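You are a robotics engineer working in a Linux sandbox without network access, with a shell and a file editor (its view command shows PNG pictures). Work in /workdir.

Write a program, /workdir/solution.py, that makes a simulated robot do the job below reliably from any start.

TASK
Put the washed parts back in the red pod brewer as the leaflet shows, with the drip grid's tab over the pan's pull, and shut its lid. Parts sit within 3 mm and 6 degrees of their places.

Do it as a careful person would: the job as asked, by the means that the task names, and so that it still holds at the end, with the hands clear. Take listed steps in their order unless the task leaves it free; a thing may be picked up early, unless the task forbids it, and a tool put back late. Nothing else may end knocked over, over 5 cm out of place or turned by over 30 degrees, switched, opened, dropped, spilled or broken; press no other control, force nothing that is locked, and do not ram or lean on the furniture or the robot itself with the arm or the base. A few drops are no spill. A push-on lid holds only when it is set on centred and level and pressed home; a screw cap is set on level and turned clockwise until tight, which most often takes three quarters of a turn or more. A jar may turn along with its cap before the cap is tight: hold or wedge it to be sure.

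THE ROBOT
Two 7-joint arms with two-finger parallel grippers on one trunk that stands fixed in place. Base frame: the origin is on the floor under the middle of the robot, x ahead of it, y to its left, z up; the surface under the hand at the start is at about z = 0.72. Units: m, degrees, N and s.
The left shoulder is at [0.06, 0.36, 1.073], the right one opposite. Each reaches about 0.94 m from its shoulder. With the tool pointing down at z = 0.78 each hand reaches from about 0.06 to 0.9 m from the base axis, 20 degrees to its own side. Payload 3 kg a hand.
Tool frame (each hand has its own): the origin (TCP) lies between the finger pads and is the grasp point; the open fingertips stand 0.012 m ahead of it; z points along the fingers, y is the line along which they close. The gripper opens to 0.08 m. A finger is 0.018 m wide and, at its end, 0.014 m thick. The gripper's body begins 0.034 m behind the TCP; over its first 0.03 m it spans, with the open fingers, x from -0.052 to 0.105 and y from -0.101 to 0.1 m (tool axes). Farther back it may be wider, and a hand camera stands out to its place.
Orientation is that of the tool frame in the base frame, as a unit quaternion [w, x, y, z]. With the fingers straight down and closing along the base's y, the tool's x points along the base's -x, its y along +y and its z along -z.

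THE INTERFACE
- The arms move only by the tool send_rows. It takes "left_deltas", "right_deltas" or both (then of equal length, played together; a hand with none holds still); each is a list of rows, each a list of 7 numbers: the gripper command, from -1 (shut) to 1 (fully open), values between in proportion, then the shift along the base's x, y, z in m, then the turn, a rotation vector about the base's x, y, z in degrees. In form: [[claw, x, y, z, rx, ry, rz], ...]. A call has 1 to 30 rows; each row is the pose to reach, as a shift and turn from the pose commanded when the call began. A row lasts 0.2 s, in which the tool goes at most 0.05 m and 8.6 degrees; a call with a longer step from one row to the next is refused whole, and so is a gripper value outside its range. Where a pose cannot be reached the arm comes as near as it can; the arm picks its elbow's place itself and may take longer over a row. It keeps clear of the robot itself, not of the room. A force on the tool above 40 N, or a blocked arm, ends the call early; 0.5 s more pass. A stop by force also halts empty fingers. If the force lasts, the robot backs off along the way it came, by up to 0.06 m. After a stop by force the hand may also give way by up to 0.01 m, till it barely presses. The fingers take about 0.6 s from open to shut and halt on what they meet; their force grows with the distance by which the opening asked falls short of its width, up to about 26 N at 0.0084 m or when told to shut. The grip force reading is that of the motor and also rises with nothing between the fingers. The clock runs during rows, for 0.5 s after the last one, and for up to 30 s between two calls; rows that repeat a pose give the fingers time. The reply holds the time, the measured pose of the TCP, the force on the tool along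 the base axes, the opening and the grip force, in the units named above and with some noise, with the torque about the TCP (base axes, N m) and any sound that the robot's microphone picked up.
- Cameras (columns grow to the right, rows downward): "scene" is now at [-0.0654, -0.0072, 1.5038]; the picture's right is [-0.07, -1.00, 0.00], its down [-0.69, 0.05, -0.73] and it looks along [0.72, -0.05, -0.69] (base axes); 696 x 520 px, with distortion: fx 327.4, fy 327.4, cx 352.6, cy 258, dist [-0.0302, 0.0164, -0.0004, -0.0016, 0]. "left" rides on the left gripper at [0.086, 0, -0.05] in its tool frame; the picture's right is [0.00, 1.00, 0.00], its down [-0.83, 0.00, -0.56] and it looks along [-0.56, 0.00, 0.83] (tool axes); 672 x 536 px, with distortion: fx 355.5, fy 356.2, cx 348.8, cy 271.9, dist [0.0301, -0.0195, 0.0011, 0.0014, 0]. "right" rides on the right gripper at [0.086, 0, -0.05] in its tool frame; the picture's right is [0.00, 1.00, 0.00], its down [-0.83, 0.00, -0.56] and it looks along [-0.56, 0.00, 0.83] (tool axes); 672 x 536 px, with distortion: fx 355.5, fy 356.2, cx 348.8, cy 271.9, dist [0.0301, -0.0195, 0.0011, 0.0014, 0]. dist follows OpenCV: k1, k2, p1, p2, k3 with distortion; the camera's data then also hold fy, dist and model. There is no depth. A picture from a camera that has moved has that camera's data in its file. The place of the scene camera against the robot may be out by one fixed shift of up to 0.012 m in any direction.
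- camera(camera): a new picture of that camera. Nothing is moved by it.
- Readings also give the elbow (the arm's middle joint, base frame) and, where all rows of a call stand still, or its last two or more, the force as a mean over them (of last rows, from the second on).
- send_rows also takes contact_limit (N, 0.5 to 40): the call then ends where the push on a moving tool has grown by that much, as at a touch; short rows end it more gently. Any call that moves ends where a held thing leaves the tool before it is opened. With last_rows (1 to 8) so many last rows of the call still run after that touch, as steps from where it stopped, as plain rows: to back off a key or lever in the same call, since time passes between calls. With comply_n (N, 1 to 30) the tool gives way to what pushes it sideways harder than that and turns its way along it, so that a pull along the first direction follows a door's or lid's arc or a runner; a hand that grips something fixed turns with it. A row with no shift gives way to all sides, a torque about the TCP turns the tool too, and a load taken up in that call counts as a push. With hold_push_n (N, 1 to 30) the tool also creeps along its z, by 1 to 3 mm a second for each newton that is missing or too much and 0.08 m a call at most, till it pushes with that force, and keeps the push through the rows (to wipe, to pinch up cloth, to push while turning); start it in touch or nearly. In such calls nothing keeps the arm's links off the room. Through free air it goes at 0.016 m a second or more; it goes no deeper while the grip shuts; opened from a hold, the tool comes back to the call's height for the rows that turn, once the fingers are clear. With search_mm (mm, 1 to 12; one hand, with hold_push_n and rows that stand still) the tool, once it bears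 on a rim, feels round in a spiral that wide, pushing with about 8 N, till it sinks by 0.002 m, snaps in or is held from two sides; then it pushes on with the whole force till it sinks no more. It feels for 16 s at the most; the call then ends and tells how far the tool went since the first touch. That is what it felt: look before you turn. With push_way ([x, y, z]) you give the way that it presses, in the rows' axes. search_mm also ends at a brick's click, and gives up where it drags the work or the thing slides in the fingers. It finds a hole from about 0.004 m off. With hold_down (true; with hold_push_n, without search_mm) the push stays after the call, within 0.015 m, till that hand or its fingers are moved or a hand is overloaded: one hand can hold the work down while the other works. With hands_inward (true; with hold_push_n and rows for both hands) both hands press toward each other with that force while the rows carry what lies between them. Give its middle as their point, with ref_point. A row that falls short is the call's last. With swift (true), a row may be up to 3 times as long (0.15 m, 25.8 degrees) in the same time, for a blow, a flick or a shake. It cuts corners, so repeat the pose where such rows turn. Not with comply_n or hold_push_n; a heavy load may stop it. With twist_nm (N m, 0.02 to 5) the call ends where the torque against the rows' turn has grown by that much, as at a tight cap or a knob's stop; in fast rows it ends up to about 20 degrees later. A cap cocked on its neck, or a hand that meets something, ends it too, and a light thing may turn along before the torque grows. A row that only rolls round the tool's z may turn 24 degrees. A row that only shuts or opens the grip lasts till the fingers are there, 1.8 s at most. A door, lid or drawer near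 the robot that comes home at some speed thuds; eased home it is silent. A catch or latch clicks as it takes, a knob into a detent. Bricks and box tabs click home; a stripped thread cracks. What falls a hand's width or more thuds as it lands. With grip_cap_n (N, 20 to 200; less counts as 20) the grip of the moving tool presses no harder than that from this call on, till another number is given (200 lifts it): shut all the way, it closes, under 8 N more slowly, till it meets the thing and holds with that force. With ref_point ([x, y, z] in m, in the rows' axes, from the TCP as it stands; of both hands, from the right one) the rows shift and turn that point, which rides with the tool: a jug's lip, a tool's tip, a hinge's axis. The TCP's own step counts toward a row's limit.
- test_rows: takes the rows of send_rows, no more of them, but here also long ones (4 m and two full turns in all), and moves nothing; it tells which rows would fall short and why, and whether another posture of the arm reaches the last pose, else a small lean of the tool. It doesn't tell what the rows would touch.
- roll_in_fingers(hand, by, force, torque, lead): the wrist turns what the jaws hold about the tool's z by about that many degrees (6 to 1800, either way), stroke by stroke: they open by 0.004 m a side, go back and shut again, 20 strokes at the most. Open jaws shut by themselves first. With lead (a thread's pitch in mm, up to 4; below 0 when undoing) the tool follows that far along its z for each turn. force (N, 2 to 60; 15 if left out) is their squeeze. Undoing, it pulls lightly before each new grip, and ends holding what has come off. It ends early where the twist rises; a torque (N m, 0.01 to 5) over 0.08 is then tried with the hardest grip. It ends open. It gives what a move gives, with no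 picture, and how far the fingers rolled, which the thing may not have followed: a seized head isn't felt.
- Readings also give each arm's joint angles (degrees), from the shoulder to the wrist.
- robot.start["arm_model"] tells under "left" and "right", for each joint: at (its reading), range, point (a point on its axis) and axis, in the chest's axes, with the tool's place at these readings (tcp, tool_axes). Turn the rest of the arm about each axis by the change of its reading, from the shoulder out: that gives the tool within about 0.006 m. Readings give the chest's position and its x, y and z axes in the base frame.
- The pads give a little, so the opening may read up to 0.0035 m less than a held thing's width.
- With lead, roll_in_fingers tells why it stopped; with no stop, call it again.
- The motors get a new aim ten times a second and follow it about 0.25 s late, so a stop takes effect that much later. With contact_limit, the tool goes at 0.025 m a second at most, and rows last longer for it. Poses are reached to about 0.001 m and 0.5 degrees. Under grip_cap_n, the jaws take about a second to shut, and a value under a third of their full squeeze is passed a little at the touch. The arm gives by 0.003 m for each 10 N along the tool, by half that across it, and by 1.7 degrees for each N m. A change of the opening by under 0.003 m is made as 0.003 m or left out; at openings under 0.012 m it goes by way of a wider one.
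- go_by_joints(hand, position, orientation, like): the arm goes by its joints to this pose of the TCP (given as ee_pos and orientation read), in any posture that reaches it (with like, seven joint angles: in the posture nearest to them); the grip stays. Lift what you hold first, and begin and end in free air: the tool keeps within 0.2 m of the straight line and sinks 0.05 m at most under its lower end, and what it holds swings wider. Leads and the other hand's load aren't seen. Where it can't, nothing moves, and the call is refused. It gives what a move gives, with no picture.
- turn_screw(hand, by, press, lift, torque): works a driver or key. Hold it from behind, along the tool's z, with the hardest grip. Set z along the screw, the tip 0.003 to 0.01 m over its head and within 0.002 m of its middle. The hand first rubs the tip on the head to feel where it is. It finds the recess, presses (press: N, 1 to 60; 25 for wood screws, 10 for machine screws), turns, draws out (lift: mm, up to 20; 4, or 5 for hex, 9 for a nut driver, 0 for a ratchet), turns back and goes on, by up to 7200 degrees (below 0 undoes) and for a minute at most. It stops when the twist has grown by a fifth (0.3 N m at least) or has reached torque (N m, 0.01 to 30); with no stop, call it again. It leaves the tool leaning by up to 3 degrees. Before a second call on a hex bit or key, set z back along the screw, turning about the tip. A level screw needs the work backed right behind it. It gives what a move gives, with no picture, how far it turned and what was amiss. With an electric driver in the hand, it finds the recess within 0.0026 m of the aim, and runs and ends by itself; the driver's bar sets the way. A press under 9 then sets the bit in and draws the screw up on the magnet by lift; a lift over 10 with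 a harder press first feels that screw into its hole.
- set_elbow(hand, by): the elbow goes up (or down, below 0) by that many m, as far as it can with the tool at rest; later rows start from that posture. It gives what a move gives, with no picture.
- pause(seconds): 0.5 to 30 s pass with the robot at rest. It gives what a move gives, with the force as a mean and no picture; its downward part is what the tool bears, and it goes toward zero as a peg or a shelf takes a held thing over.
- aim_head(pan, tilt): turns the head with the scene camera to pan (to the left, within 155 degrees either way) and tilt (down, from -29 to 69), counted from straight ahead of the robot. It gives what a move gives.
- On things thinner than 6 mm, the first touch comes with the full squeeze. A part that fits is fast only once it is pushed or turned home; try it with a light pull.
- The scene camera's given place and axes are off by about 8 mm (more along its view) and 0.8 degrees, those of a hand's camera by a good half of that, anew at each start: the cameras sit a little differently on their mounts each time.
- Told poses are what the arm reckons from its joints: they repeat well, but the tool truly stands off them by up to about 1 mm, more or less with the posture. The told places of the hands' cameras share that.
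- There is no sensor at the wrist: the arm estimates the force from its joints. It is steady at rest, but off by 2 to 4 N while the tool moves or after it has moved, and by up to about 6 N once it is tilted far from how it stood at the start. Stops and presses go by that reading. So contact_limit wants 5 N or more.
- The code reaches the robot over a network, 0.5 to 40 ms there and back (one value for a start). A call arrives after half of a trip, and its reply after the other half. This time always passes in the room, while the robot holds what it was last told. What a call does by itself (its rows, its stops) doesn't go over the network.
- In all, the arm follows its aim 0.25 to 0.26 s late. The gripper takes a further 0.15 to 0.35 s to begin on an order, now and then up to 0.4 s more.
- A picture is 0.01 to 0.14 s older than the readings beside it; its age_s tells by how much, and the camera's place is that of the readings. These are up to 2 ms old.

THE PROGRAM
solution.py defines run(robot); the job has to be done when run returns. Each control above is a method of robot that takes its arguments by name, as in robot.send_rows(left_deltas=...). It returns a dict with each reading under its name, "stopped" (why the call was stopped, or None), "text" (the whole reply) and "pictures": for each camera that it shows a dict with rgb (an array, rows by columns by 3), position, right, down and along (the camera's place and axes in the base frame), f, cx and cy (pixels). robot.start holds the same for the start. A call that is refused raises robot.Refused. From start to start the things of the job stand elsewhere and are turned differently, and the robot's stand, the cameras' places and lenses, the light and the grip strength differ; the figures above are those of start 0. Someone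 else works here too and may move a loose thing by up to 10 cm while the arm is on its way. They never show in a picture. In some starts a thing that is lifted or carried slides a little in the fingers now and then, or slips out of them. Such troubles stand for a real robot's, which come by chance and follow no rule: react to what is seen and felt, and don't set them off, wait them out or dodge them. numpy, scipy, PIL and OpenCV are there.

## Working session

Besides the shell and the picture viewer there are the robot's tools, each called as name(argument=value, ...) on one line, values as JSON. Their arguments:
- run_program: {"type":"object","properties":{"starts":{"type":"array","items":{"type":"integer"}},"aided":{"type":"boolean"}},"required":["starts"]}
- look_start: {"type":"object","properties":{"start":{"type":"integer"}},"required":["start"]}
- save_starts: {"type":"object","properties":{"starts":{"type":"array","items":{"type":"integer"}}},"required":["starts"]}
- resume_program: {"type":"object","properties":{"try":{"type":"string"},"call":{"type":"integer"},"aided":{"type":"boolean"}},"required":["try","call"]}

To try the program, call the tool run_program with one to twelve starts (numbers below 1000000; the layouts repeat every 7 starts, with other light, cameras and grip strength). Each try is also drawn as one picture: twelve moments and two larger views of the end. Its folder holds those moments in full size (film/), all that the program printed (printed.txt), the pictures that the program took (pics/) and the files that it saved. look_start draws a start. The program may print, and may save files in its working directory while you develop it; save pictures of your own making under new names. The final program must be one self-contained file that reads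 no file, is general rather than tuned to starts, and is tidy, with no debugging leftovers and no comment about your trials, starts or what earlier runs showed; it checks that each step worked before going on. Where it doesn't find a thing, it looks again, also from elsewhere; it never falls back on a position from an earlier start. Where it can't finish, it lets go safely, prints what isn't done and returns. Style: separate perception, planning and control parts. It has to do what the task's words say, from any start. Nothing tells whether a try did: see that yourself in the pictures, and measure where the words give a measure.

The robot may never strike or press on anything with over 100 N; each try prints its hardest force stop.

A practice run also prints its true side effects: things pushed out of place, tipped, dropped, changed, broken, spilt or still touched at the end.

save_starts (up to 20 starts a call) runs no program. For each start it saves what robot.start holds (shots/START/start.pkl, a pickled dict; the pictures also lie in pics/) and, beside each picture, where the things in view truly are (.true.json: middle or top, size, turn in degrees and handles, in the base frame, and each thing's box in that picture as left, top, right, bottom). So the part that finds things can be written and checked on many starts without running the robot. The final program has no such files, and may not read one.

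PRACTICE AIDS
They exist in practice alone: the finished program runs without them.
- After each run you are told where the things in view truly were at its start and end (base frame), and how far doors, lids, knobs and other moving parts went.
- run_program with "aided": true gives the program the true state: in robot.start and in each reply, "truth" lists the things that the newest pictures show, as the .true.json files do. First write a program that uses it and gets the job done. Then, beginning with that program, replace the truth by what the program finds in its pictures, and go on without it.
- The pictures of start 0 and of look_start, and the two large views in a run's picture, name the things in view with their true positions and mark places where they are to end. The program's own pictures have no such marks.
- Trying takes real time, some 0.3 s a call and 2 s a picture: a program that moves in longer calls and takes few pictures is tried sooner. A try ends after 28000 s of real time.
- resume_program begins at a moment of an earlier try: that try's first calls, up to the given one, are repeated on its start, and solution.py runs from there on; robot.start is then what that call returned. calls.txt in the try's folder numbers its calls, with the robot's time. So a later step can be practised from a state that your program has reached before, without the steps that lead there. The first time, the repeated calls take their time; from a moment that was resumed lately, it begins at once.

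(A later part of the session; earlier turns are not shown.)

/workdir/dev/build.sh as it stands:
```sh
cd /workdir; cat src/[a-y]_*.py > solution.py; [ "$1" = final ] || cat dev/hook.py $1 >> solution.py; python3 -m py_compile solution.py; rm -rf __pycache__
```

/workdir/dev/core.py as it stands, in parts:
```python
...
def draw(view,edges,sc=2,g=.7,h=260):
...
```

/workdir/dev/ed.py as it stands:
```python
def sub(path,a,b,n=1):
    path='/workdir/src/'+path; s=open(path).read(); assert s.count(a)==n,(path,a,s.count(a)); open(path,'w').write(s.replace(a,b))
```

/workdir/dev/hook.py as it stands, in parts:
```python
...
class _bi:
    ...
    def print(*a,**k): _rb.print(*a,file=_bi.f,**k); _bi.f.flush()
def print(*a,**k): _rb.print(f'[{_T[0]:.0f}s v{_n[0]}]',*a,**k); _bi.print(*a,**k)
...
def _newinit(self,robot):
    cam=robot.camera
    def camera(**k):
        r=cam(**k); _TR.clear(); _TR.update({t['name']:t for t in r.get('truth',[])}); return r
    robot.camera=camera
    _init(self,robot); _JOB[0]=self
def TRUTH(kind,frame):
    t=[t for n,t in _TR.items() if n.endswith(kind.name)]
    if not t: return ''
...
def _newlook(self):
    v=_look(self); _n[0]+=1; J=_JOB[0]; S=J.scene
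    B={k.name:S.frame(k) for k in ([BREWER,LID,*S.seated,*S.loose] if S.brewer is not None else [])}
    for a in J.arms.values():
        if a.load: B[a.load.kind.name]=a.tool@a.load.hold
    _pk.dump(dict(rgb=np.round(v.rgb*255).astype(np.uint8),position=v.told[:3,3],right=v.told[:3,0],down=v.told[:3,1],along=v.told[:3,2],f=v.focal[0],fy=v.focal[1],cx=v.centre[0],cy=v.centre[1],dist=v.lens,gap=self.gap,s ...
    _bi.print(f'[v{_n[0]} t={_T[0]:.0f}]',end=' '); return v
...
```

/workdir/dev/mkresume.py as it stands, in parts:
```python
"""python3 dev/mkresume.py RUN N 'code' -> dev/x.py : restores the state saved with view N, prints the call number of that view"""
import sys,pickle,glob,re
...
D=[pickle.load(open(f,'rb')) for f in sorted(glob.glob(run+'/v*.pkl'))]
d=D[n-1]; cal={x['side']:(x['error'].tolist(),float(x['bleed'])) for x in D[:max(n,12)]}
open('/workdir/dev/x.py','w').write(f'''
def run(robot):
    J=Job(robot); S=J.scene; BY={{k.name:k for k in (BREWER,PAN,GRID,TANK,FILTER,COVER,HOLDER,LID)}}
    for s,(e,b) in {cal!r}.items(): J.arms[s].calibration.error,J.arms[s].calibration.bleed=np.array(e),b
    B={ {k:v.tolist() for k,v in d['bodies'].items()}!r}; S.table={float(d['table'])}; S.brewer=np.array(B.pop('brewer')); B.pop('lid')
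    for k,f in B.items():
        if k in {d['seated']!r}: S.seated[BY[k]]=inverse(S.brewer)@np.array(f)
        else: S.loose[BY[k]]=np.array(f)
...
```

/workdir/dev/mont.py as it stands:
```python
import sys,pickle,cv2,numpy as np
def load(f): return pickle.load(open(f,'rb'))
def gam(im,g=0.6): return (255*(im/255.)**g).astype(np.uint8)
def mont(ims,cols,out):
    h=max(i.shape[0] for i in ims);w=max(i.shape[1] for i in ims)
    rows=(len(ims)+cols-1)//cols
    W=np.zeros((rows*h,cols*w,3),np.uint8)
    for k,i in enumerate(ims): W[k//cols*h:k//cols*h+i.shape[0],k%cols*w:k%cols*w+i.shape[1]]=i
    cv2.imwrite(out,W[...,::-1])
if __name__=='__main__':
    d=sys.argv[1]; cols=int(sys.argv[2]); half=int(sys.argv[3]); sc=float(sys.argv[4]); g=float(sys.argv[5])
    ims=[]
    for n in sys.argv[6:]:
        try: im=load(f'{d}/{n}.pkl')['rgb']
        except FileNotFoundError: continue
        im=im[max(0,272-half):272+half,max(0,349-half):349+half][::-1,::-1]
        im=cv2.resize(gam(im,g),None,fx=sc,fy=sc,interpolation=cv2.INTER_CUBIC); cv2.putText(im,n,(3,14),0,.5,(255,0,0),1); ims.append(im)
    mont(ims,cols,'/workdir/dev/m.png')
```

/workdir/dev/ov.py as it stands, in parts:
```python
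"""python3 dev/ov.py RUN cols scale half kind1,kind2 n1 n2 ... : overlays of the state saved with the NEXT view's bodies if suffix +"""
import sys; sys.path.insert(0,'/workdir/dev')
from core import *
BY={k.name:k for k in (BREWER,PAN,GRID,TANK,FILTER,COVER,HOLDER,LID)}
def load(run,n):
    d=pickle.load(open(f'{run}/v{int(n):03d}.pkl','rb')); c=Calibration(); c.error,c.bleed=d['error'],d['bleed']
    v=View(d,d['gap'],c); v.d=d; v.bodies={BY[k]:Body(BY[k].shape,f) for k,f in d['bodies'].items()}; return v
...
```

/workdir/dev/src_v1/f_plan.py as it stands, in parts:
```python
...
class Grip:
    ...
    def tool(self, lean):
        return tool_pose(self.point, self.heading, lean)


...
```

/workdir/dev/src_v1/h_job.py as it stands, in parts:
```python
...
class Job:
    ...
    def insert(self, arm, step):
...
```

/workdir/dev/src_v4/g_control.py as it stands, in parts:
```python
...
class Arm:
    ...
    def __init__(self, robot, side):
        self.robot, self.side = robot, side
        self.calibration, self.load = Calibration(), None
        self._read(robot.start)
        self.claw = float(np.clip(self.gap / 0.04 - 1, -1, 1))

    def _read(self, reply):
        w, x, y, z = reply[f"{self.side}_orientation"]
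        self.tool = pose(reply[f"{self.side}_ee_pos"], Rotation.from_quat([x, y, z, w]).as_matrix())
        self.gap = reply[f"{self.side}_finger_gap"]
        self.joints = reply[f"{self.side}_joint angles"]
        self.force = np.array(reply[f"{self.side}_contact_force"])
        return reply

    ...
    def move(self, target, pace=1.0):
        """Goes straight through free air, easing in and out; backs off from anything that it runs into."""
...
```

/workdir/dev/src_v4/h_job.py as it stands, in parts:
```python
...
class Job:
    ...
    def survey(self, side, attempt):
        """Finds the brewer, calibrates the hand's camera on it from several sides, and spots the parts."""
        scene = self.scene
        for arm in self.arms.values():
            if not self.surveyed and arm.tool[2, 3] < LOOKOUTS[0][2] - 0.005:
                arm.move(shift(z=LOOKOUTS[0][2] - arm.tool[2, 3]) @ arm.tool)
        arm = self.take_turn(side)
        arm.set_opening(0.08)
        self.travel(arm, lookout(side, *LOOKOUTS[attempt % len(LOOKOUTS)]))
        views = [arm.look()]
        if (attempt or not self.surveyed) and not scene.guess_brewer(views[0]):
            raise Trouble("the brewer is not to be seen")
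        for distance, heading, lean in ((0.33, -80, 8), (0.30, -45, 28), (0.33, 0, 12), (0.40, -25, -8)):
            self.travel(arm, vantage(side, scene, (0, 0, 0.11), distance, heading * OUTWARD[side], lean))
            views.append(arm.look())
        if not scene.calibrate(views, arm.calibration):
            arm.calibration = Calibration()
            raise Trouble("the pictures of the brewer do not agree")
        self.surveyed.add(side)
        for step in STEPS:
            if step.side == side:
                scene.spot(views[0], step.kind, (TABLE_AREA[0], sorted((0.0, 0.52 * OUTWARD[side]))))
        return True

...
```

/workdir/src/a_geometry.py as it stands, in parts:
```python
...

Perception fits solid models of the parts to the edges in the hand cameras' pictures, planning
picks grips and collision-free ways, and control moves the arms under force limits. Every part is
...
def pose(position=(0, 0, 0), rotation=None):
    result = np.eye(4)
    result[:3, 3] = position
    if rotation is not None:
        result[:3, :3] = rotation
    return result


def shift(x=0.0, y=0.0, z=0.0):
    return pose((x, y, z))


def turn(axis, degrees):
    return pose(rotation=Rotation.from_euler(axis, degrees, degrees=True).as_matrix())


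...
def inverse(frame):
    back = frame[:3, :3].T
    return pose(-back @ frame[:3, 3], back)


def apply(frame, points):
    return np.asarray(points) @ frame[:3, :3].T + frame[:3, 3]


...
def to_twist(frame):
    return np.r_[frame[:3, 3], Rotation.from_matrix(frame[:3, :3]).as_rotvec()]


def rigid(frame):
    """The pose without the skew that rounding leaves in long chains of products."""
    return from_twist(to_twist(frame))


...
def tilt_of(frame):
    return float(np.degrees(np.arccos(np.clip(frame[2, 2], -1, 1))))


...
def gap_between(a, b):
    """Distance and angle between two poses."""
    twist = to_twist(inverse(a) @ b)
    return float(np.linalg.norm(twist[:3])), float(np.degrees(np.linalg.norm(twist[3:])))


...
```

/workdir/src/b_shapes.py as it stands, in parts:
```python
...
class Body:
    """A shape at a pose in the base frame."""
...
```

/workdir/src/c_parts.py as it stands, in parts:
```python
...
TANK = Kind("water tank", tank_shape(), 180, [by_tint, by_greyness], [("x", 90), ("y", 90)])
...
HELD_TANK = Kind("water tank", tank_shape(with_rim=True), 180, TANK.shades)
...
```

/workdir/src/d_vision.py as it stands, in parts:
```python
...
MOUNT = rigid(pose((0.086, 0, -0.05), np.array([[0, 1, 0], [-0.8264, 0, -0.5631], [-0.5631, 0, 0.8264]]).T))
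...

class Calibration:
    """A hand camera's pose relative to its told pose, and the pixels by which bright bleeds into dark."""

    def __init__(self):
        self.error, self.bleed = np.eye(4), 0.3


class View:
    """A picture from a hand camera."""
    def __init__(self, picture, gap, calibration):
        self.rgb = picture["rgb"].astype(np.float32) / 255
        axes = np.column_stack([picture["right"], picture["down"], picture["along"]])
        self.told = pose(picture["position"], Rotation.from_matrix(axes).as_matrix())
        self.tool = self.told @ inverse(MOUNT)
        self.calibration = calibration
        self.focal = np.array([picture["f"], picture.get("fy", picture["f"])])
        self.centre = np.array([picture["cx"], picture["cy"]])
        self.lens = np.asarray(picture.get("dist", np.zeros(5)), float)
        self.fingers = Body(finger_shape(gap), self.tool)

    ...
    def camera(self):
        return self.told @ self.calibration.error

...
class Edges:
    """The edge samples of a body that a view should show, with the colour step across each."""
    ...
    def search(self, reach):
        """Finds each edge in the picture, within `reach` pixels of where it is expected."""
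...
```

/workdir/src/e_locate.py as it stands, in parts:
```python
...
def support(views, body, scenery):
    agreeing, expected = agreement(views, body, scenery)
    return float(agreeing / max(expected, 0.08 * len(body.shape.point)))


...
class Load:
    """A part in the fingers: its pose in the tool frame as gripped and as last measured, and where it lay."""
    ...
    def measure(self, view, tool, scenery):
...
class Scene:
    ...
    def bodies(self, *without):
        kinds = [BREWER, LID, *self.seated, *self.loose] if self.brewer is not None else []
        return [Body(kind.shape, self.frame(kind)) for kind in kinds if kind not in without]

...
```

```bash
cd /workdir && cat > dev/t19.py <<'EOF'
import sys; sys.path.insert(0,'/workdir/dev')
from ov import *
for f in sorted(glob.glob('/workdir/shots/*/start.pkl'),key=lambda f:int(f.split('/')[-2].replace('start',''))):
    s=pickle.load(open(f,'rb')); out=[]
    for side in ('left','right'):
        w,x,y,z=s[side+'_orientation']; tool=pose(s[side+'_ee_pos'],Rotation.from_quat([x,y,z,w]).as_matrix())
        v=View(s['pictures'][side],.08,Calibration()); out.append(to_twist(inverse(tool)@v.tool)*F)
    print(f.split('/')[-2],*np.round(out,1))
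EOF
python3 dev/t19.py; grep -h "<<short" runs/022_start29/log.txt | head -3;  grep -h "<<short" runs/023_start32/log.txt | head -3; head -c 1500 runs/027_start62/log.txt
```

```text
0 [ 0.1 -0.7 -0.1 -0.   0.   0.1] [ 0.4 -1.4  0.2 -0.  -0.   0. ]
1 [ 0.4 -0.  -0.2 -0.1  0.1  0. ] [-0.2 -0.6 -0.2 -0.1  0.1 -0. ]
2 [ 0.2  0.3 -0.1  0.  -0.   0. ] [-0.6 -0.1 -0.3  0.1  0.  -0. ]
3 [ 0.3  0.2 -0.3 -0.1  0.   0.1] [ 0.   0.8 -0.3 -0.1  0.   0.1]
4 [ 1.   0.  -0.2  0.   0.1  0. ] [0.7 0.9 0.1 0.  0.  0. ]
5 [-0.  -0.  -0.2  0.  -0.   0. ] [ 0.4 -0.8 -0.4  0.  -0.   0. ]
6 [0.  0.4 0.  0.  0.1 0.1] [-0.7 -0.7 -0.   0.   0.1  0. ]
7 [ 0.3 -0.2 -0.1  0.   0.  -0.1] [ 1.1 -0.  -0.2  0.   0.1 -0.1]
8 [-0.4  0.1 -0.3 -0.1  0.   0.1] [-0.8 -0.9 -0.2 -0.  -0.   0. ]
9 [ 0.2 -0.2  0.2  0.1  0.1  0. ] [ 0.5 -0.9 -0.   0.1  0.1  0. ]
10 [ 0.6  0.2 -0.  -0.   0.  -0. ] [ 0.4  1.4  0.1 -0.   0.1 -0. ]
11 [ 0.4  0.4 -0.4  0.  -0.  -0. ] [ 0.5  1.4  0.3  0.1 -0.  -0.1]
12 [ 0.1 -0.2 -0.2 -0.   0.  -0.1] [ 0.6 -0.8  0.   0.   0.1 -0.1]
13 [ 0.7  0.1 -0.5 -0.   0.1 -0.1] [ 0.7  0.4  0.1 -0.   0.  -0. ]
14 [ 0.1 -0.5  0.3 -0.1 -0.1 -0. ] [ 1.5 -0.3 -0.1 -0.2 -0.   0.1]
15 [ 0.2  0.3 -0.4 -0.   0.  -0. ] [-0.9 -0.1 -0.  -0.1  0.1 -0.1]
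16 [ 0.   0.1 -0.2 -0.   0.  -0.1] [-0.5 -0.4 -0.5  0.   0.  -0.1]
17 [-0.1  0.3 -0.  -0.1  0.  -0.1] [-0.5 -0.1 -0.5 -0.  -0.  -0. ]
18 [ 0.6  0.5 -0.1 -0.1  0.1 -0.1] [-0.1  0.9 -0.1 -0.   0.1 -0.1]
19 [ 0.4 -0.4 -0.5  0.  -0.   0.1] [-0.2 -0.8 -0.2  0.   0.   0.1]
29 [-1.9  0.2  2.9 -0.   0.  -0. ] [-0.8  0.8  0.  -0.  -0.  -0.1]
32 [ 0.4 -0.3 -0.2 -0.   0.1 -0. ] [ 1.2 -0.4 -0.   0.   0.1  0.1]
55 [ 0.7  0.1  0.  -0.   0.   0.1] [ 0.8  0.8 -0.1 -0.  -0.   0.1]
62 [ 0.4  0.5 -0.  -0.1  0.1 -0. ] [-2.8  1.   4.3  0.   0.1 -0. ]
123456 [ 0.2 -0.3 -0.2  0.  -0.  -0.1] [ 0.9 -0.5 -0.2  0.   0.   0. ]
234567 [ 0.1  0.4 -0.1  0.   0.1 -0. ] [-0.2  0.6  0.1  0.   0.2 -0.1]
345678 [ 0.  -0.2 -0.2 -0.   0.1  0. ] [-0.3 -0.5  0.1  0.   0.1  0.1]
456789 [-0.1  0.   0.  -0.   0.2 -0. ] [-0.3 -1.   0.   0.   0.1  0. ]
500001 [ 0.3  0.8  0.1  0.  -0.  -0.1] [-0.6  1.1 -0.2 -0.   0.  -0.1]
612345 [ 0.7  0.4  0.  -0.   0.1 -0. ] [ 0.9  0.9  0.2  0.   0.1 -0. ]
700002 [ 0.4 -0.3 -0.2 -0.1  0.  -0. ] [ 1.4 -0.6  0.2 -0.  -0.1  0. ]
834567 [ 0.2 -0.7  0.  -0.   0.1  0.1] [ 0.6 -0.8 -0.   0.   0.   0.1]
900003 [ 0.2 -0.5  0.3 -0.1  0.1 -0.1] [ 0.7 -1.1  0.  -0.1  0.  -0.1]
987654 [ 0.2 -0.4 -0.  -0.1 -0.   0. ] [ 0.8 -0.6 -0.2 -0.1  0.  -0. ]
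[v6 t=38] [v7 t=43] <<short left 4 mm 0.5 deg goal (0.6289,0.1399,0.9658) yaw 128.9 tilt 152 heading -51 stretch 0.449 [2.3, 11.3, 19.2, 128.6, 32.8, 19.1, -60.2] >>
[v8 t=48] <<short left 3 mm 0.4 deg goal (0.5902,0.0259,1.0271) yaw 173.9 tilt 168 heading -6 stretch 0.521 [28.5, 10.3, 4.8, 114.8, -8.7, 44.5, 33.2] >>
[v9 t=52] <<short left 3 mm 0.2 deg goal (0.6486,0.0617,1.1272) yaw 148.9 tilt 172 heading -31 stretch 0.660 [22.2, 24.8, 6.5, 74.4, -3.1, 88.8, -2.4] >>
<<short right 8 mm 0.4 deg goal (0.7155,-0.0955,0.8962) yaw -78.4 tilt 165 heading 102 stretch 0.611 [8.4, 38.1, 13.2, 90.5, 8.7, 50.2, -88.5] >>
<<short right 8 mm 0.5 deg goal (0.7155,-0.0955,0.8962) yaw -78.4 tilt 165 heading 102 stretch 0.611 [8.2, 38.3, 13.4, 90.4, 8.9, 50.1, -88.9] >>
<<short right 5 mm 0.5 deg goal (0.7155,-0.0955,0.8962) yaw -78.4 tilt 165 heading 102 stretch 0.611 [8.2, 38.9, 13.4, 89.9, 8.8, 50.4, -89.0] >>
[v1 t=9] find brewer 0.37 (0.6724,-0.0364,0.7199) yaw 19.1 tilt 0 2.3s
<<short right 5 mm 0.2 deg goal (0.6930,-0.1646,1.0366) yaw -80.9 tilt 172 heading 99 stretch 0.595 [2.6, 21.0, 14.4, 95.8, 3.3, 63.0, -84.7] >>
[v2 t=18] <<short right 5 mm 0.2 deg goal (0.5999,-0.1859,0.9657) yaw -115.9 tilt 152 heading 64 stretch 0.424 [-2.7, 6.0, 18.4, 132.6, 41.5, 29.0, -83.3] >>
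[v3 t=22] <<short right 7 mm 0.4 deg goal (0.5364,-0.0836,1.0270) yaw -160.9 tilt 168 heading 19 stretch 0.445 [6.7, -2.9, 23.2, 131.7, -1.5, 39.0, 11.7] >>
[v4 t=27] <<short right 6 mm 0.2 deg goal (0.6015,-0.1053,1.1271) yaw -135.9 tilt 172 heading 44 stretch 0.603 [6.2, 11.9, 21.9, 93.7, -6.5, 83.0, -14.9] >>
[v5 t=32] calib True [0.86, 0.87, 0.83, 0.96, 0.96] [  0.96   3.29 -14.96   0.19  -0.13  -0.42] 0.24
find water tank 1.00 (0.7273,-0.4021,0.7200) yaw 6.2 tilt 0 2.5s
find water filter 0.73 (0.7251,-0.2738,0.7200) yaw -0.0 tilt 0 1.1s
find water filter 0.29 (0.8501,-0.2797,0.7383) yaw -2.4 tilt 93 5.2s
find tank cover 1.00 (0.8431,-0.2887,0.7201) yaw 80.0 tilt 0 1.3s
<<short right 6 mm 0.6 deg goal (0.6700,-0.4400,1.0300) yaw -160.0 tilt 180 heading 20 stretch 0.552 [-12.7, 12.9, 5.4, 107.3, -1.9, 59.5, -26.8] >>
[v6 t=51] [v7 t=56] [v8 t=59] [v9 t=63] [v10 t=66] calib True [0.94, 0.96, 0.91, 0.95, 0.97] [ 3.25  2.61  6.43 -0.24 -0.11  0.09] 0.24
find drip pan 0.98 (0.6450,0.2232,0.7199) yaw 4.8 tilt 0 3.6s
find drip grid 0.96 (0.8276,0.3217,0.7203) yaw -4.1 tilt 0 6.0s
find pod holder 0.84 (0.7030,0.1
```

```bash
cd /workdir && cat > dev/x.py <<'EOF'
def run(robot):
    J=Job(robot)
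    for side,arm in J.arms.items():
        out=[]
        for k in range(3):
            arm.move(shift(z=.02,x=-.03)@arm.tool@turn('z',20)@turn('y',5))
            t=arm.tool; r=robot.camera(camera=side); v=View(r['pictures'][side],.08,Calibration())
            out.append(to_twist(inverse(t)@v.told@inverse(MOUNT))*F)
        r2=robot.pause(seconds=.5); arm._read(r2); out.append(to_twist(inverse(arm.tool)@v.told@inverse(MOUNT))*F)
        print(side,*np.round(out,1))
    print([k for k in r if k!='truth'],r['text'][:200])
EOF
bash dev/build.sh dev/x.py
```

```text
(no output)
```

run_program(starts=[62,14,29], aided=true)

```text
start 62: the program ran to its end; ended at 15 s after 14 calls; force stops 0; side effects: none; picture: runs/031_start62/film.png
truly, at the start (base frame, m): red pod brewer middle [0.684, -0.066, 0.833], turned -71.0 degrees; pod holder middle [0.701, 0.114, 0.752], turned -90.0 degrees; slim water tank middle [0.728, -0.404, 0.8], turned -83.0 degrees; water filter middle [0.724, -0.275, 0.793], turned -65.0 degrees; tank cover middle [0.843, -0.29, 0.733], turned -10.0 degrees; black drip pan middle [0.632, 0.22, 0.733], turned -85.0 degrees; drip grid middle [0.826, 0.32, 0.73], turned -94.0 degrees; red pod brewer lid middle [0.701, -0.022, 0.992], turned to 105.0 degrees (shut 0.0, open 105.0)
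truly, at the end (base frame, m): red pod brewer middle [0.684, -0.066, 0.833], turned -71.0 degrees; pod holder middle [0.701, 0.114, 0.752], turned -90.0 degrees; slim water tank middle [0.728, -0.404, 0.8], turned -83.0 degrees; water filter middle [0.724, -0.275, 0.793], turned -65.0 degrees; tank cover middle [0.843, -0.29, 0.733], turned -10.0 degrees; black drip pan middle [0.632, 0.22, 0.733], turned -85.0 degrees; drip grid middle [0.826, 0.32, 0.73], turned -94.0 degrees; red pod brewer lid middle [0.701, -0.022, 0.992], turned to 105.0 degrees (shut 0.0, open 105.0)
truly, parts that move: red pod brewer lid turns from 0 (shut) to 105 (open) degrees: 105 at the start, 105 to 105 on the way, 105 at the end
[7s v0] left [ 0.4  0.2  0.1 -0.1  0.1  0. ] [ 0.7  0.2 -0.1 -0.1  0.   0. ] [ 0.7  0.4  0.  -0.1  0.1 -0. ] [ 0.6  0.2 -0.1 -0.1  0.1 -0. ]
[14s v0] right [-2.5  1.3  4.2  0.   0.   0.1] [-2.   1.3  4.1 -0.1  0.1 -0. ] [-1.6  0.8  4.6 -0.1  0.2  0. ] [-1.7  0.8  4.6 -0.1  0.2  0. ]
[14s v0] ['stopped', 'text', 'taken', 'pictures'] taken

start 14: the program ran to its end; ended at 14 s after 14 calls; force stops 0; side effects: none; picture: runs/031_start14/film.png
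truly, at the start (base frame, m): red pod brewer middle [0.713, -0.042, 0.833], turned -75.0 degrees; pod holder middle [0.706, 0.12, 0.752], turned -86.0 degrees; slim water tank middle [0.731, -0.411, 0.8], turned -80.0 degrees; water filter middle [0.627, -0.216, 0.793], turned -94.0 degrees; tank cover middle [0.784, -0.245, 0.733], turned 18.0 degrees; black drip pan middle [0.634, 0.218, 0.733], turned -91.0 degrees; drip grid middle [0.854, 0.172, 0.73], turned -89.0 degrees; red pod brewer lid middle [0.733, 0.0, 0.992], turned to 105.0 degrees (shut 0.0, open 105.0)
truly, at the end (base frame, m): red pod brewer middle [0.713, -0.042, 0.833], turned -75.0 degrees; pod holder middle [0.706, 0.12, 0.752], turned -86.0 degrees; slim water tank middle [0.731, -0.411, 0.8], turned -80.0 degrees; water filter middle [0.627, -0.216, 0.793], turned -94.0 degrees; tank cover middle [0.784, -0.245, 0.733], turned 18.0 degrees; black drip pan middle [0.634, 0.218, 0.733], turned -91.0 degrees; drip grid middle [0.854, 0.172, 0.73], turned -89.0 degrees; red pod brewer lid middle [0.733, 0.0, 0.992], turned to 105.0 degrees (shut 0.0, open 105.0)
truly, parts that move: red pod brewer lid turns from 0 (shut) to 105 (open) degrees: 105 at the start, 105 to 105 on the way, 105 at the end
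[7s v0] left [-0.  -0.3  0.2 -0.1  0.1  0. ] [-0.  -0.3  0.3 -0.2  0.  -0. ] [-0.2 -0.5  0.5 -0.2  0.1 -0. ] [-0.3 -0.6  0.6 -0.2  0.1 -0. ]
[14s v0] right [ 1.5 -0.2  0.3 -0.1  0.  -0. ] [ 1.3 -0.8  0.3 -0.1  0.1 -0. ] [ 0.8 -1.1  0.3 -0.1  0.1 -0.1] [ 0.7 -1.2  0.4 -0.1  0.2  0. ]
[14s v0] ['stopped', 'text', 'taken', 'pictures'] taken

start 29: the program ran to its end; ended at 14 s after 14 calls; force stops 0; side effects: none; picture: runs/031_start29/film.png
truly, at the start (base frame, m): red pod brewer middle [0.728, -0.026, 0.833], turned -96.0 degrees; pod holder middle [0.601, 0.131, 0.752], turned -106.0 degrees; slim water tank middle [0.862, -0.385, 0.8], turned -93.0 degrees; water filter middle [0.625, -0.242, 0.793], turned -53.0 degrees; tank cover middle [0.739, -0.252, 0.733], turned 19.0 degrees; black drip pan middle [0.672, 0.265, 0.733], turned -47.0 degrees; drip grid middle [0.841, 0.191, 0.73], turned -114.0 degrees; red pod brewer lid middle [0.762, 0.007, 0.992], turned to 105.0 degrees (shut 0.0, open 105.0)
truly, at the end (base frame, m): red pod brewer middle [0.728, -0.026, 0.833], turned -96.0 degrees; pod holder middle [0.601, 0.131, 0.752], turned -106.0 degrees; slim water tank middle [0.862, -0.385, 0.8], turned -93.0 degrees; water filter middle [0.625, -0.242, 0.793], turned -53.0 degrees; tank cover middle [0.739, -0.252, 0.733], turned 19.0 degrees; black drip pan middle [0.672, 0.265, 0.733], turned -47.0 degrees; drip grid middle [0.841, 0.191, 0.73], turned -114.0 degrees; red pod brewer lid middle [0.762, 0.007, 0.992], turned to 105.0 degrees (shut 0.0, open 105.0)
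truly, parts that move: red pod brewer lid turns from 0 (shut) to 105 (open) degrees: 105 at the start, 105 to 105 on the way, 105 at the end
[7s v0] left [-1.8  0.6  2.8 -0.1 -0.  -0.1] [-1.7  0.8  2.7 -0.1  0.1 -0. ] [-1.4  0.5  2.7 -0.1  0.  -0. ] [-1.7  1.4  2.6 -0.1  0.   0.1]
[14s v0] right [-0.4  1.  -0.1 -0.1 -0.  -0. ] [-0.2  1.2 -0.4  0.   0.1  0.1] [ 0.2  1.4 -0.  -0.   0.1 -0.1] [ 0.2  1.3 -0.   0.   0.1 -0.6]
[14s v0] ['stopped', 'text', 'taken', 'pictures'] taken
```

```bash
cd /workdir && python3 - <<'EOF'
import sys; sys.path.insert(0,'dev')
from ed import sub
sub('d_vision.py','''class Calibration:
    """A hand camera's pose relative to its told pose, and the pixels by which bright bleeds into dark."""

    def __init__(self):
        self.error, self.bleed = np.eye(4), 0.3
''','''def mount_of(picture, tool):
    """A hand camera's told pose on its tool: it may be set forward or back along its view."""
    ahead = (apply(inverse(tool), picture["position"]) - MOUNT[:3, 3])[2] / MOUNT[2, 2]
    return MOUNT @ shift(z=ahead if abs(ahead) > 0.001 else 0)


class Calibration:
    """A hand camera's told mount, its true pose relative to the told one, and the pixels by which bright bleeds into dark."""

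    def __init__(self, mount):
        self.mount, self.error, self.bleed = mount, np.eye(4), 0.3
''')
sub('d_vision.py','self.tool = self.told @ inverse(MOUNT)','self.tool = self.told @ inverse(calibration.mount)')
sub('g_control.py','''        self.calibration, self.load = Calibration(), None
        self._read(robot.start)
''','''        self.load = None
        self._read(robot.start)
        self.calibration = Calibration(mount_of(robot.start["pictures"][side], self.tool))
''')
sub('h_job.py','arm.calibration = Calibration()','arm.calibration = Calibration(arm.calibration.mount)')
s=open('dev/hook.py').read()
s=s.replace("error=self.calibration.error,","error=self.calibration.error,mount=self.calibration.mount,")
s=s.replace("    robot.camera=camera\n","    robot.camera=camera\n    for sd in ('left','right'):\n        if sd not in robot.start.get('pictures',{}): robot.start.setdefault('pictures',{})[sd]=cam(camera=sd)['pictures'][sd]\n")
s=s.replace("_init(self,robot); _JOB[0]=self","_init(self,robot); _JOB[0]=self; _bi.print('mounts',[round(gap_between(a.calibration.mount,MOUNT)[0]*1e3,1) for a in self.arms.values()])")
open('dev/hook.py','w').write(s)
s=open('dev/ov.py').read().replace("c=Calibration();","c=Calibration(d.get('mount',MOUNT));"); open('dev/ov.py','w').write(s)
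s=open('dev/mkresume.py').read().replace("float(x['bleed']))","float(x['bleed']),x.get('mount',None) is not None and x['mount'].tolist())").replace("for s,(e,b) in {cal!r}.items(): J.arms[s].calibration.error,J.arms[s].calibration.bleed=np.array(e),b","for s,(e,b,m) in {cal!r}.items(): c=J.arms[s].calibration; c.error,c.bleed,c.mount=np.array(e),b,np.array(m) if m else MOUNT")
open('dev/mkresume.py','w').write(s)
EOF
grep -n "Calibration()" dev/*.py | cut -c1-80; grep -h calib runs/022_start29/log.txt; grep -h calib runs/02[2-7]*/log.txt | python3 -c "
import sys,re,numpy as np
a=np.array([[float(x) for x in re.findall(r'\] \[([^\]]*)\]',l)[-1].split()] for l in sys.stdin if 'True' in l.split('calib')[1]]); print(a.std(0),np.sort(a[:,2]))"; sed -n 80,94p runs/027_start60/log.txt | cut -c1-200; sed -n 96,112p runs/027_start61/log.txt | cut -c1-200
```

```text
dev/t10.py:13:    vs=[load(run,n) for n in range(first,first+5)]; c=Calibration(
dev/t11.py:4:    vs=[load(run,n) for n in range(first,first+5)]; c=Calibration()
dev/t19.py:7:        v=View(s['pictures'][side],.08,Calibration()); out.append(t
dev/t4.py:4:    c=Calibration(); V=[load(run,n) for n in ns]
dev/t8.py:5:    vs=[load(run,n) for n in range(first,first+5)]; c=Calibration()
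dev/t9.py:5:    vs=[load(run,n) for n in range(first,first+5)]; c=Calibration();
dev/t9.py:12:        k=Calibration(); k.error=c.error.copy(); v.calibration=k
dev/t_detect.py:9:        v=View(st['pictures'][side],.08,Calibration())
dev/x.py:7:            t=arm.tool; r=robot.camera(camera=side); v=View(r['pictur
[v2 t=14] [v3 t=18] [v4 t=21] [v5 t=24] calib True [0.86, 0.88, 0.88, 0.95, 0.99] [ 1.08 -2.22 -1.28  0.19 -0.04  0.3 ] 0.2
[v10 t=56] calib True [0.93, 0.96, 0.89, 0.95, 0.97] [  0.67   2.21 -15.1    0.2    0.74   0.04] 0.23
[2.85514751 2.71052239 5.71663216 0.26200565 0.28879615 0.25406335] [-15.1  -14.96 -14.13 -11.97 -10.34 -10.02  -8.33  -8.08  -7.85  -7.8
  -6.72  -6.67  -6.23  -6.18  -6.07  -5.98  -5.58  -5.46  -5.31  -5.28
  -5.11  -5.02  -4.7   -4.58  -4.57  -4.37  -4.06  -3.95  -3.89  -3.31
  -3.23  -3.21  -3.16  -3.03  -2.79  -2.71  -2.42  -2.41  -2.17  -2.02
  -1.67  -1.61  -1.31  -1.28  -1.16  -1.15  -1.08  -0.93  -0.93  -0.91
  -0.77  -0.72  -0.71  -0.55  -0.5   -0.46  -0.46  -0.42  -0.18   0.21
   0.67   0.76   0.84   1.12   1.33   1.37   1.39   1.51   1.59   1.66
   1.89   1.9    1.93   2.23   2.43   2.6    2.72   3.36   3.41   3.47
   4.07   4.11   4.91   5.19   5.42   5.47   5.52   5.69   6.06   6.15
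   6.3    6.41   6.43   6.71   7.01   7.08   7.79   8.23   9.39   9.44
   9.66  11.52  13.    13.38]
  press 12 [ 0.1 -0.2 11.7] z 0.9015
  press 22 [-1.1 -0.9 21.5] z 0.8958
<<short right 13 mm 0.5 deg goal (0.7650,-0.0810,0.9178) yaw -77.7 tilt 165 heading 102 stretch 0.663 [11.3, 47.9, 10.5, 72.7, 8.4, 58.7, -88.3] >>
[v41 t=250] (brewer 0.77 [ 0.2  0.1 -0.1]) placed water filter 0.58 [ 0.1  0.6 -1.3 -0.7  0.2  0. ] ERR [-1.7  1.  -1.8] tilt 0.8/1
placed water filter 0.58 [ 0.5  0.6  0.  -0.   0.   0. ] ERR [-1.3  0.1 -0.4] tilt 0.1/1

PLAN tank cover at (0.9117,-0.2293,0.7201) yaw -92.2 tilt 0: ('tank cover', 'right', 'w 0.011 heading 40 lean 37 stop', '(0.7050,-0.3037,0.7200) yaw 0.0 tilt 0') 1.1s
[v42 t=257] follow tank cover True 0.98 [ 0.4 -0.1 -0.4 -0.4]
[v43 t=260] follow tank cover True 0.82 [ 0.3 -0.6 -0.   0.3]
  feel False [ 1.1 -1.5  2.7] short [-0.1  0.7 -0.2]
  gap 0.0112 42.8
[v44 t=270] (brewer 0.01 [0. 0. 0.]) held 0.00 hold [ 0.1  0.  -0.3 -0.1 -0.2 -0.1] at [-106.1 -199.6 -133.5   -0.2   -0.   -11.9] ERR [-14.3   0.7  -0.1] tilt 0.2/1
  feel False [ 2.6 -1.9 -0.6] short [ 0.4  0.3 -0.6]
  feel False [ 1.3 -2.3 -0.4] short [-0.1 -0.1  0.3]

[v46 t=305] follow tank cover True 0.99 [-0.4  0.4 -0.6 -0.2]
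[v47 t=307] follow tank cover True 0.97 [-0.2  0.4 -0.2  0.1]
  feel False [-0.9 -1.8 -0.3] short [ 0.8  0.4 -0.3]
  gap 0.0495 21.3
TRY tank cover
[v48 t=328] (brewer 0.52 [-0.   0.2 -0.1]) held 0.03 hold [ 0.4  0.  -0.4  0.2 -0.   0.1] at [-0.5  0.6 23.8 -0.1  0.3  0.1] ERR [ 0.  -0.5 -0.3] tilt 0.4/0
  feel False [ 0.4 -0.4  1.2] short [ 0.8 -0.3  0.4]
[v49 t=330] (brewer 0.61 [ 0.  -0.6  0.1]) held 0.68 hold [ -5.8  -0.2   5.8   0.3 -22.4   0.1] at [ 0.4 19.  10.6 22.3  0.2 -0. ] ERR [-3.6 12.  -3.4] tilt 22.4/0
Setback: the tank cover has turned too far in the fingers.
[v50 t=333] track True 0.85 (0.6946,-0.0068,0.7202) yaw 15.7 tilt 0
[v51 t=340] (brewer 0.00 [0. 0. 0.]) held 0.98 hold [-1.8 -0.  -0.3  0.2 -0.3  0.1] at [-126.7 -208.2 -126.2  -22.2    3.2  -15.1] ERR [-0.8  1.7 -0.4] tilt 22.4/23
  feel False [-1.2 -0.3  0.1] short [ 0.3 -0.5  0.5]
  feel True [0.6 0.3 1.2] short [-0.3  0.5  0.8]

PLAN tank cover at (0.6946,-0.3068,0.7200) yaw 0.0 tilt 0: ('tank cover', 'right', 'w 0.047 heading 90 lean 18 stop', None) 0.3s
[v52 t=357] follow tank cover True 0.99 [-1.8  0.5 -0.2 -0.2]
[v53 t=359] follow tank cover True 0.95 [ 0.3 -0.1 -0.   0. ]
```

```bash
cd /workdir && cat > dev/t20.py <<'EOF'
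import sys; sys.path.insert(0,'/workdir/dev')
from ov import *
ims=[]
for a in sys.argv[2:]:
    r,n=a.split(':'); run='/workdir/runs/'+r
    v=load(run,n); K=BY[v.d['load']]; sc=[b for k,b in v.bodies.items() if k is not K]
    e=Edges(v,v.bodies[K],sc).search(2.5); print(a,K.name,len(e),support([v],v.bodies[K],sc))
    ims.append(draw(v,[e],2,.7,0)[:700,200:1150].copy())
mont(ims,int(sys.argv[1]),'/workdir/dev/m.png')
EOF
python3 dev/t20.py 2 027_start61:48 027_start61:49 027_start60:44 027_start55:46; grep -n "TRY tank cover" -A1 runs/02[5-7]*/log.txt | grep -o "start[0-9]*.*held [0-9.]*" | sed 's/.log.txt.*\[v/ v/; s/ t=.*held//' | tr '\n' ';'
```

```text
027_start61:48 tank cover 59 0.03389830508474576
027_start61:49 tank cover 60 0.05
027_start60:44 tank cover 24 0.0
start40 v56 0.90;start41 v44 0.05;start42 v53 0.79;start43 v50 0.87;start44 v56 0.71;start45 v46 0.88;start46 v57 0.67;start48 v51 0.64;start49 v60 0.84;start50 v47 0.85;start51 v51 0.88;start52 v47 0.84;start53 v50 0.72;start54 v55 0.90;start55 v47 0.62;start56 v50 0.85;start57 v48 0.84;start58 v54 0.76;start59 v55 0.87;start60 v48 0.76;start61 v48 0.03;start61 v54 0.77;start62 v48 0.14;start62 v51 0.47;start62 v54 0.39;start62 v58 0.68;start63 v55 0.90;start64 v53 0.70;Traceback (most recent call last):
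  File "/workdir/dev/t20.py", line 6, in <module>
    v=load(run,n); K=BY[v.d['load']]; sc=[b for k,b in v.bodies.items() if k is not K]
                     ~~^^^^^^^^^^^^^
KeyError: None
```

View /workdir/dev/m.png

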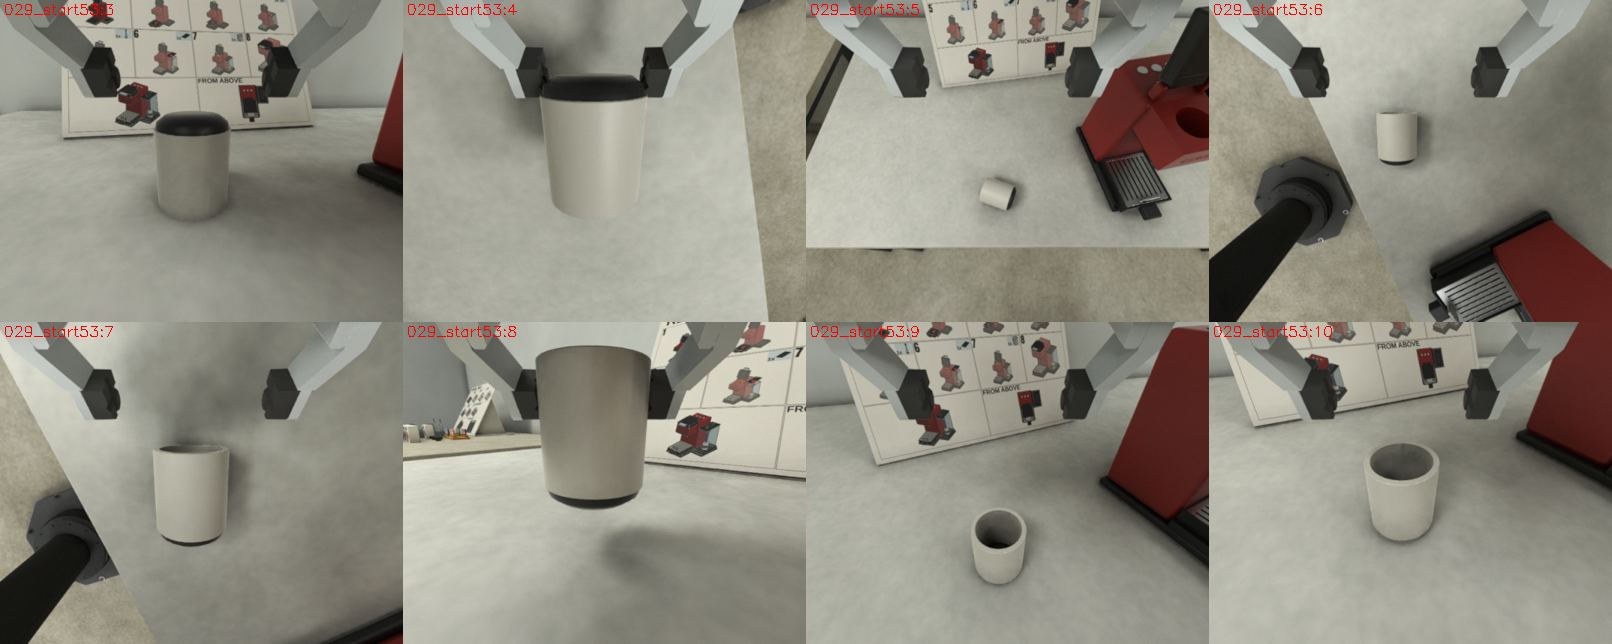

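```bash
cd /workdir && python3 dev/t20.py 2 027_start61:48 027_start61:49 027_start60:44 026_start41:44
```

```text
027_start61:48 tank cover 59 0.03389830508474576
027_start61:49 tank cover 60 0.05
027_start60:44 tank cover 24 0.0
026_start41:44 tank cover 59 0.05084745762711865
```

View /workdir/dev/m.png

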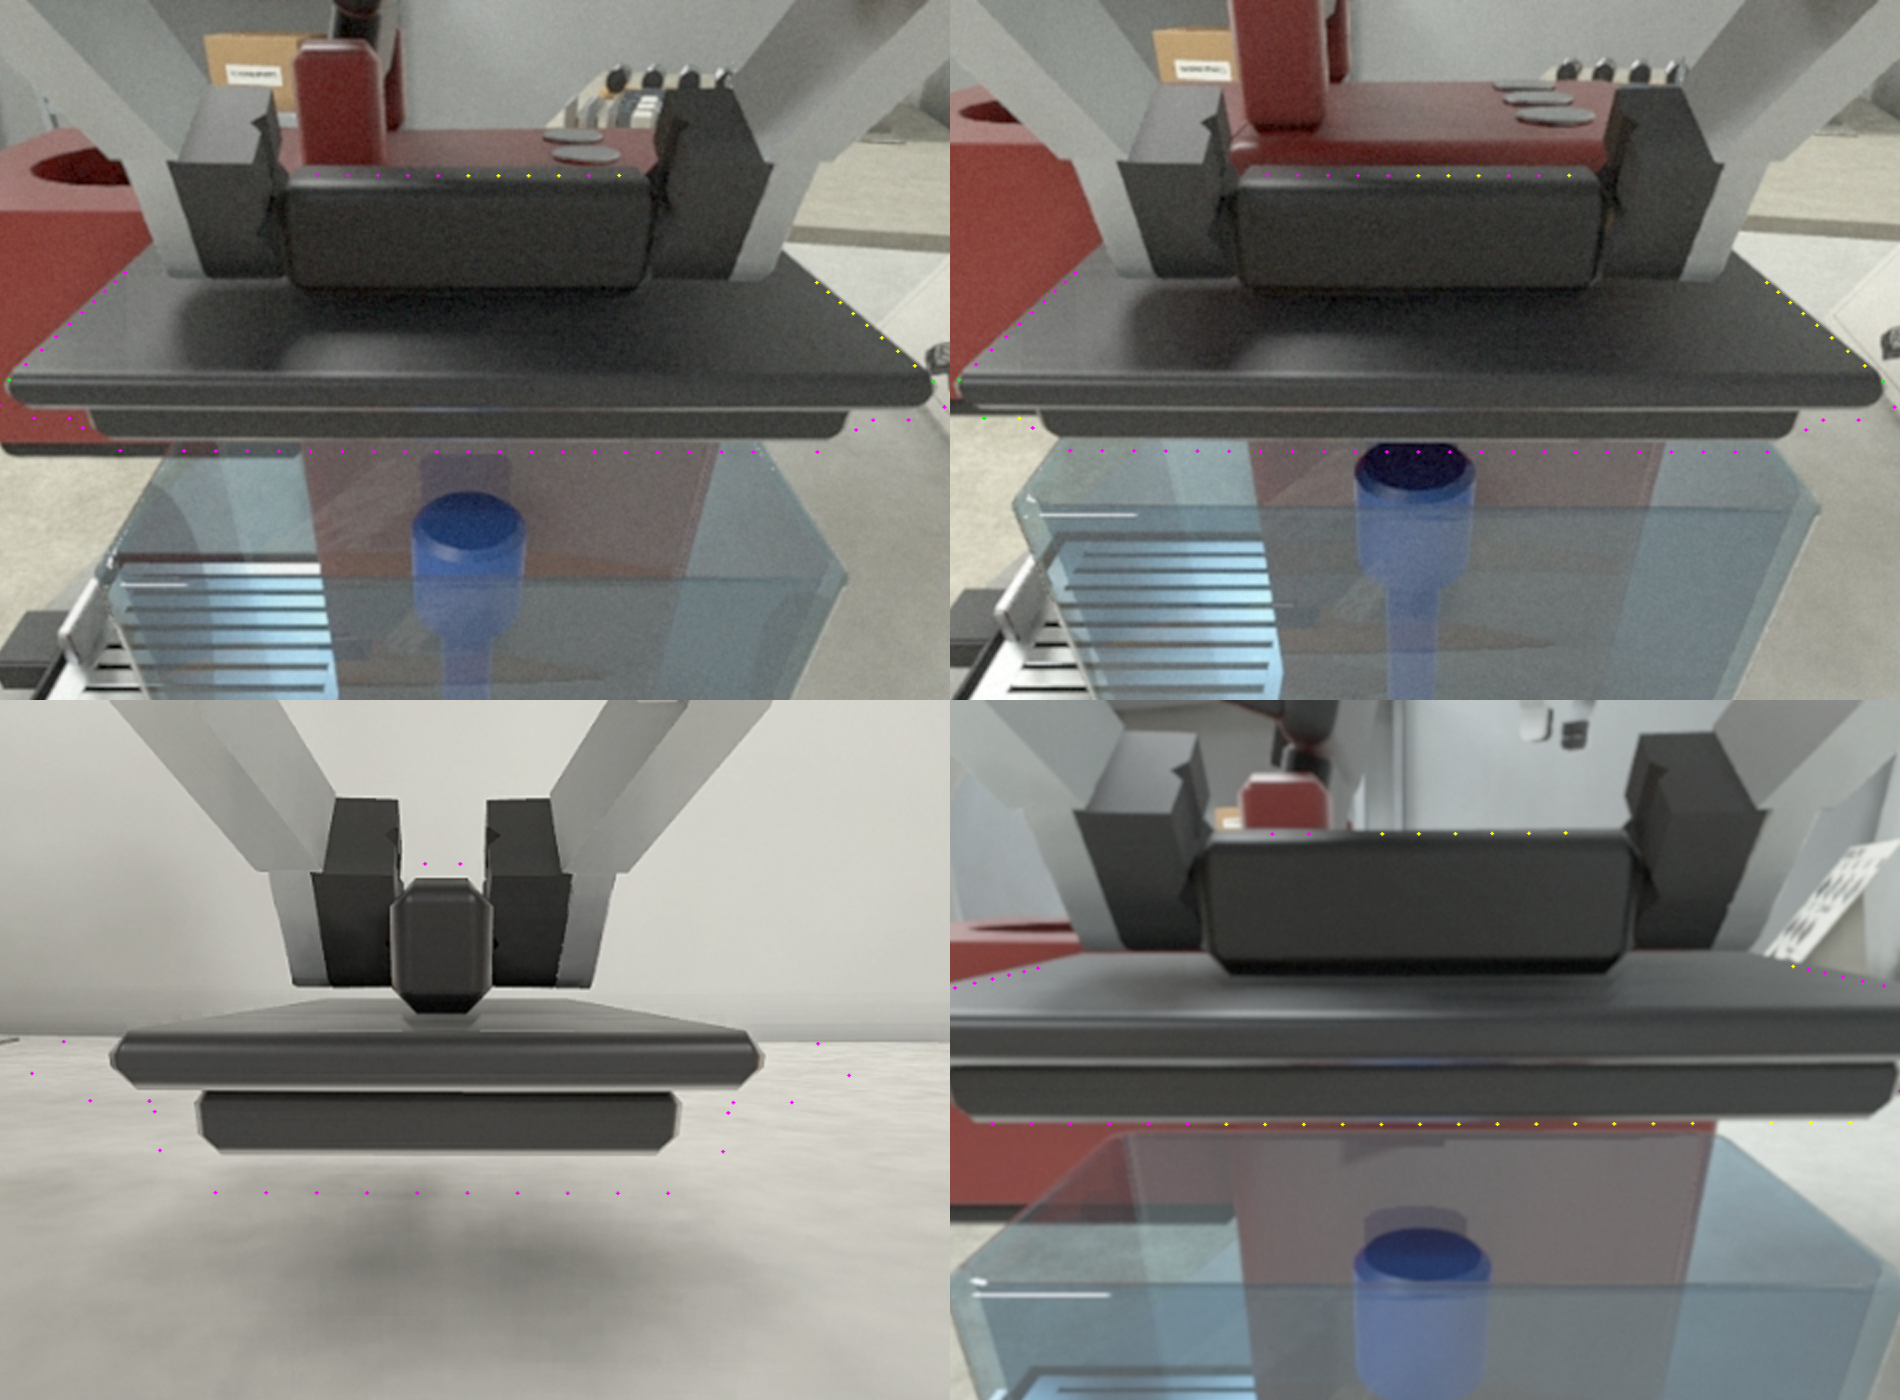

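```bash
cd /workdir && cat > dev/t21.py <<'EOF'
"""replays in-hand measurements: python3 dev/t21.py 'kind words' [patch.py]"""
import sys; sys.path.insert(0,'/workdir/dev')
import core
if len(sys.argv)>2: exec(open(sys.argv[2]).read(),core.__dict__)
from ov import *
import collections,multiprocessing as mp
def one(run):
    out=[]; L=None
    for f in sorted(glob.glob(run+'/v*.pkl')):
        d=pickle.load(open(f,'rb')); n=int(f[-7:-4])
        if d['load'] is None or d['load'].split()[-1] not in sys.argv[1].split(): L=None; continue
        v=load(run,n); K=BY[d['load']]; sc=[b for k,b in v.bodies.items() if k is not K]
        if L is None or L.kind is not K: L=Load(K,None,rigid(inverse(v.tool)@v.bodies[K].frame),None)
        t=time.process_time(); L.measure(v,v.tool,sc); t=time.process_time()-t
        T=[t for k,t in d['truth'].items() if k.endswith(K.name)]
        if not T: continue
        fr=v.tool@L.hold
        out.append((f'{run[14:]}:{n}',K.name,np.linalg.norm(apply(fr,K.middle)-T[0]['centre'])*1e3,abs(tilt_of(fr)-T[0].get('tilt',0)),support([v],Body((HELD_TANK if K is TANK else K).shape,fr),sc),t))
    return out
runs=[r for r in sorted(glob.glob('/workdir/runs/0[2-9][0-9]_*')) if r[14:17]>='021' and not r.endswith(('022_start29','027_start62'))]
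with mp.Pool(2) as p: R=sum(p.map(one,runs,1),[])
for k in sorted({r[1] for r in R}):
    a=np.array([r[2:] for r in R if r[1]==k]); print(k,len(a),'mean err,tilt,support,time',a.mean(0),'p90',np.percentile(a[:,:2],90,axis=0),'low support',(a[:,2]<.4).sum())
    print('  bad',[(r[0],round(r[2],1),round(r[3],1),round(r[4],2)) for r in R if r[1]==k and (r[2]>2.5 or r[3]>3)])
EOF
time python3 dev/t21.py cover 2>&1 | sed 's/np.float64//g'
```

```text
tank cover 180 mean err,tilt,support,time [1.58 0.45 0.7  0.81] p90 [2.01 0.65] low support 5
  bad [('022_start25:50', (8.4), 0.8, 0.0), ('023_start30:49', (2.6), 0.1, 0.91), ('024_start38:52', (3.1), 0.3, 0.85), ('026_start45:43', (3.4), 0.4, 0.87), ('027_start59:52', (6.1), 0.3, 0.87), ('027_start60:44', (14.3), 0.8, 0.0), ('027_start61:49', (13.0), 22.3, 0.68), ('027_start63:56', (2.6), 0.1, 0.8)]
real	1m20.575s
user	2m23.784s
sys	0m5.471s
```

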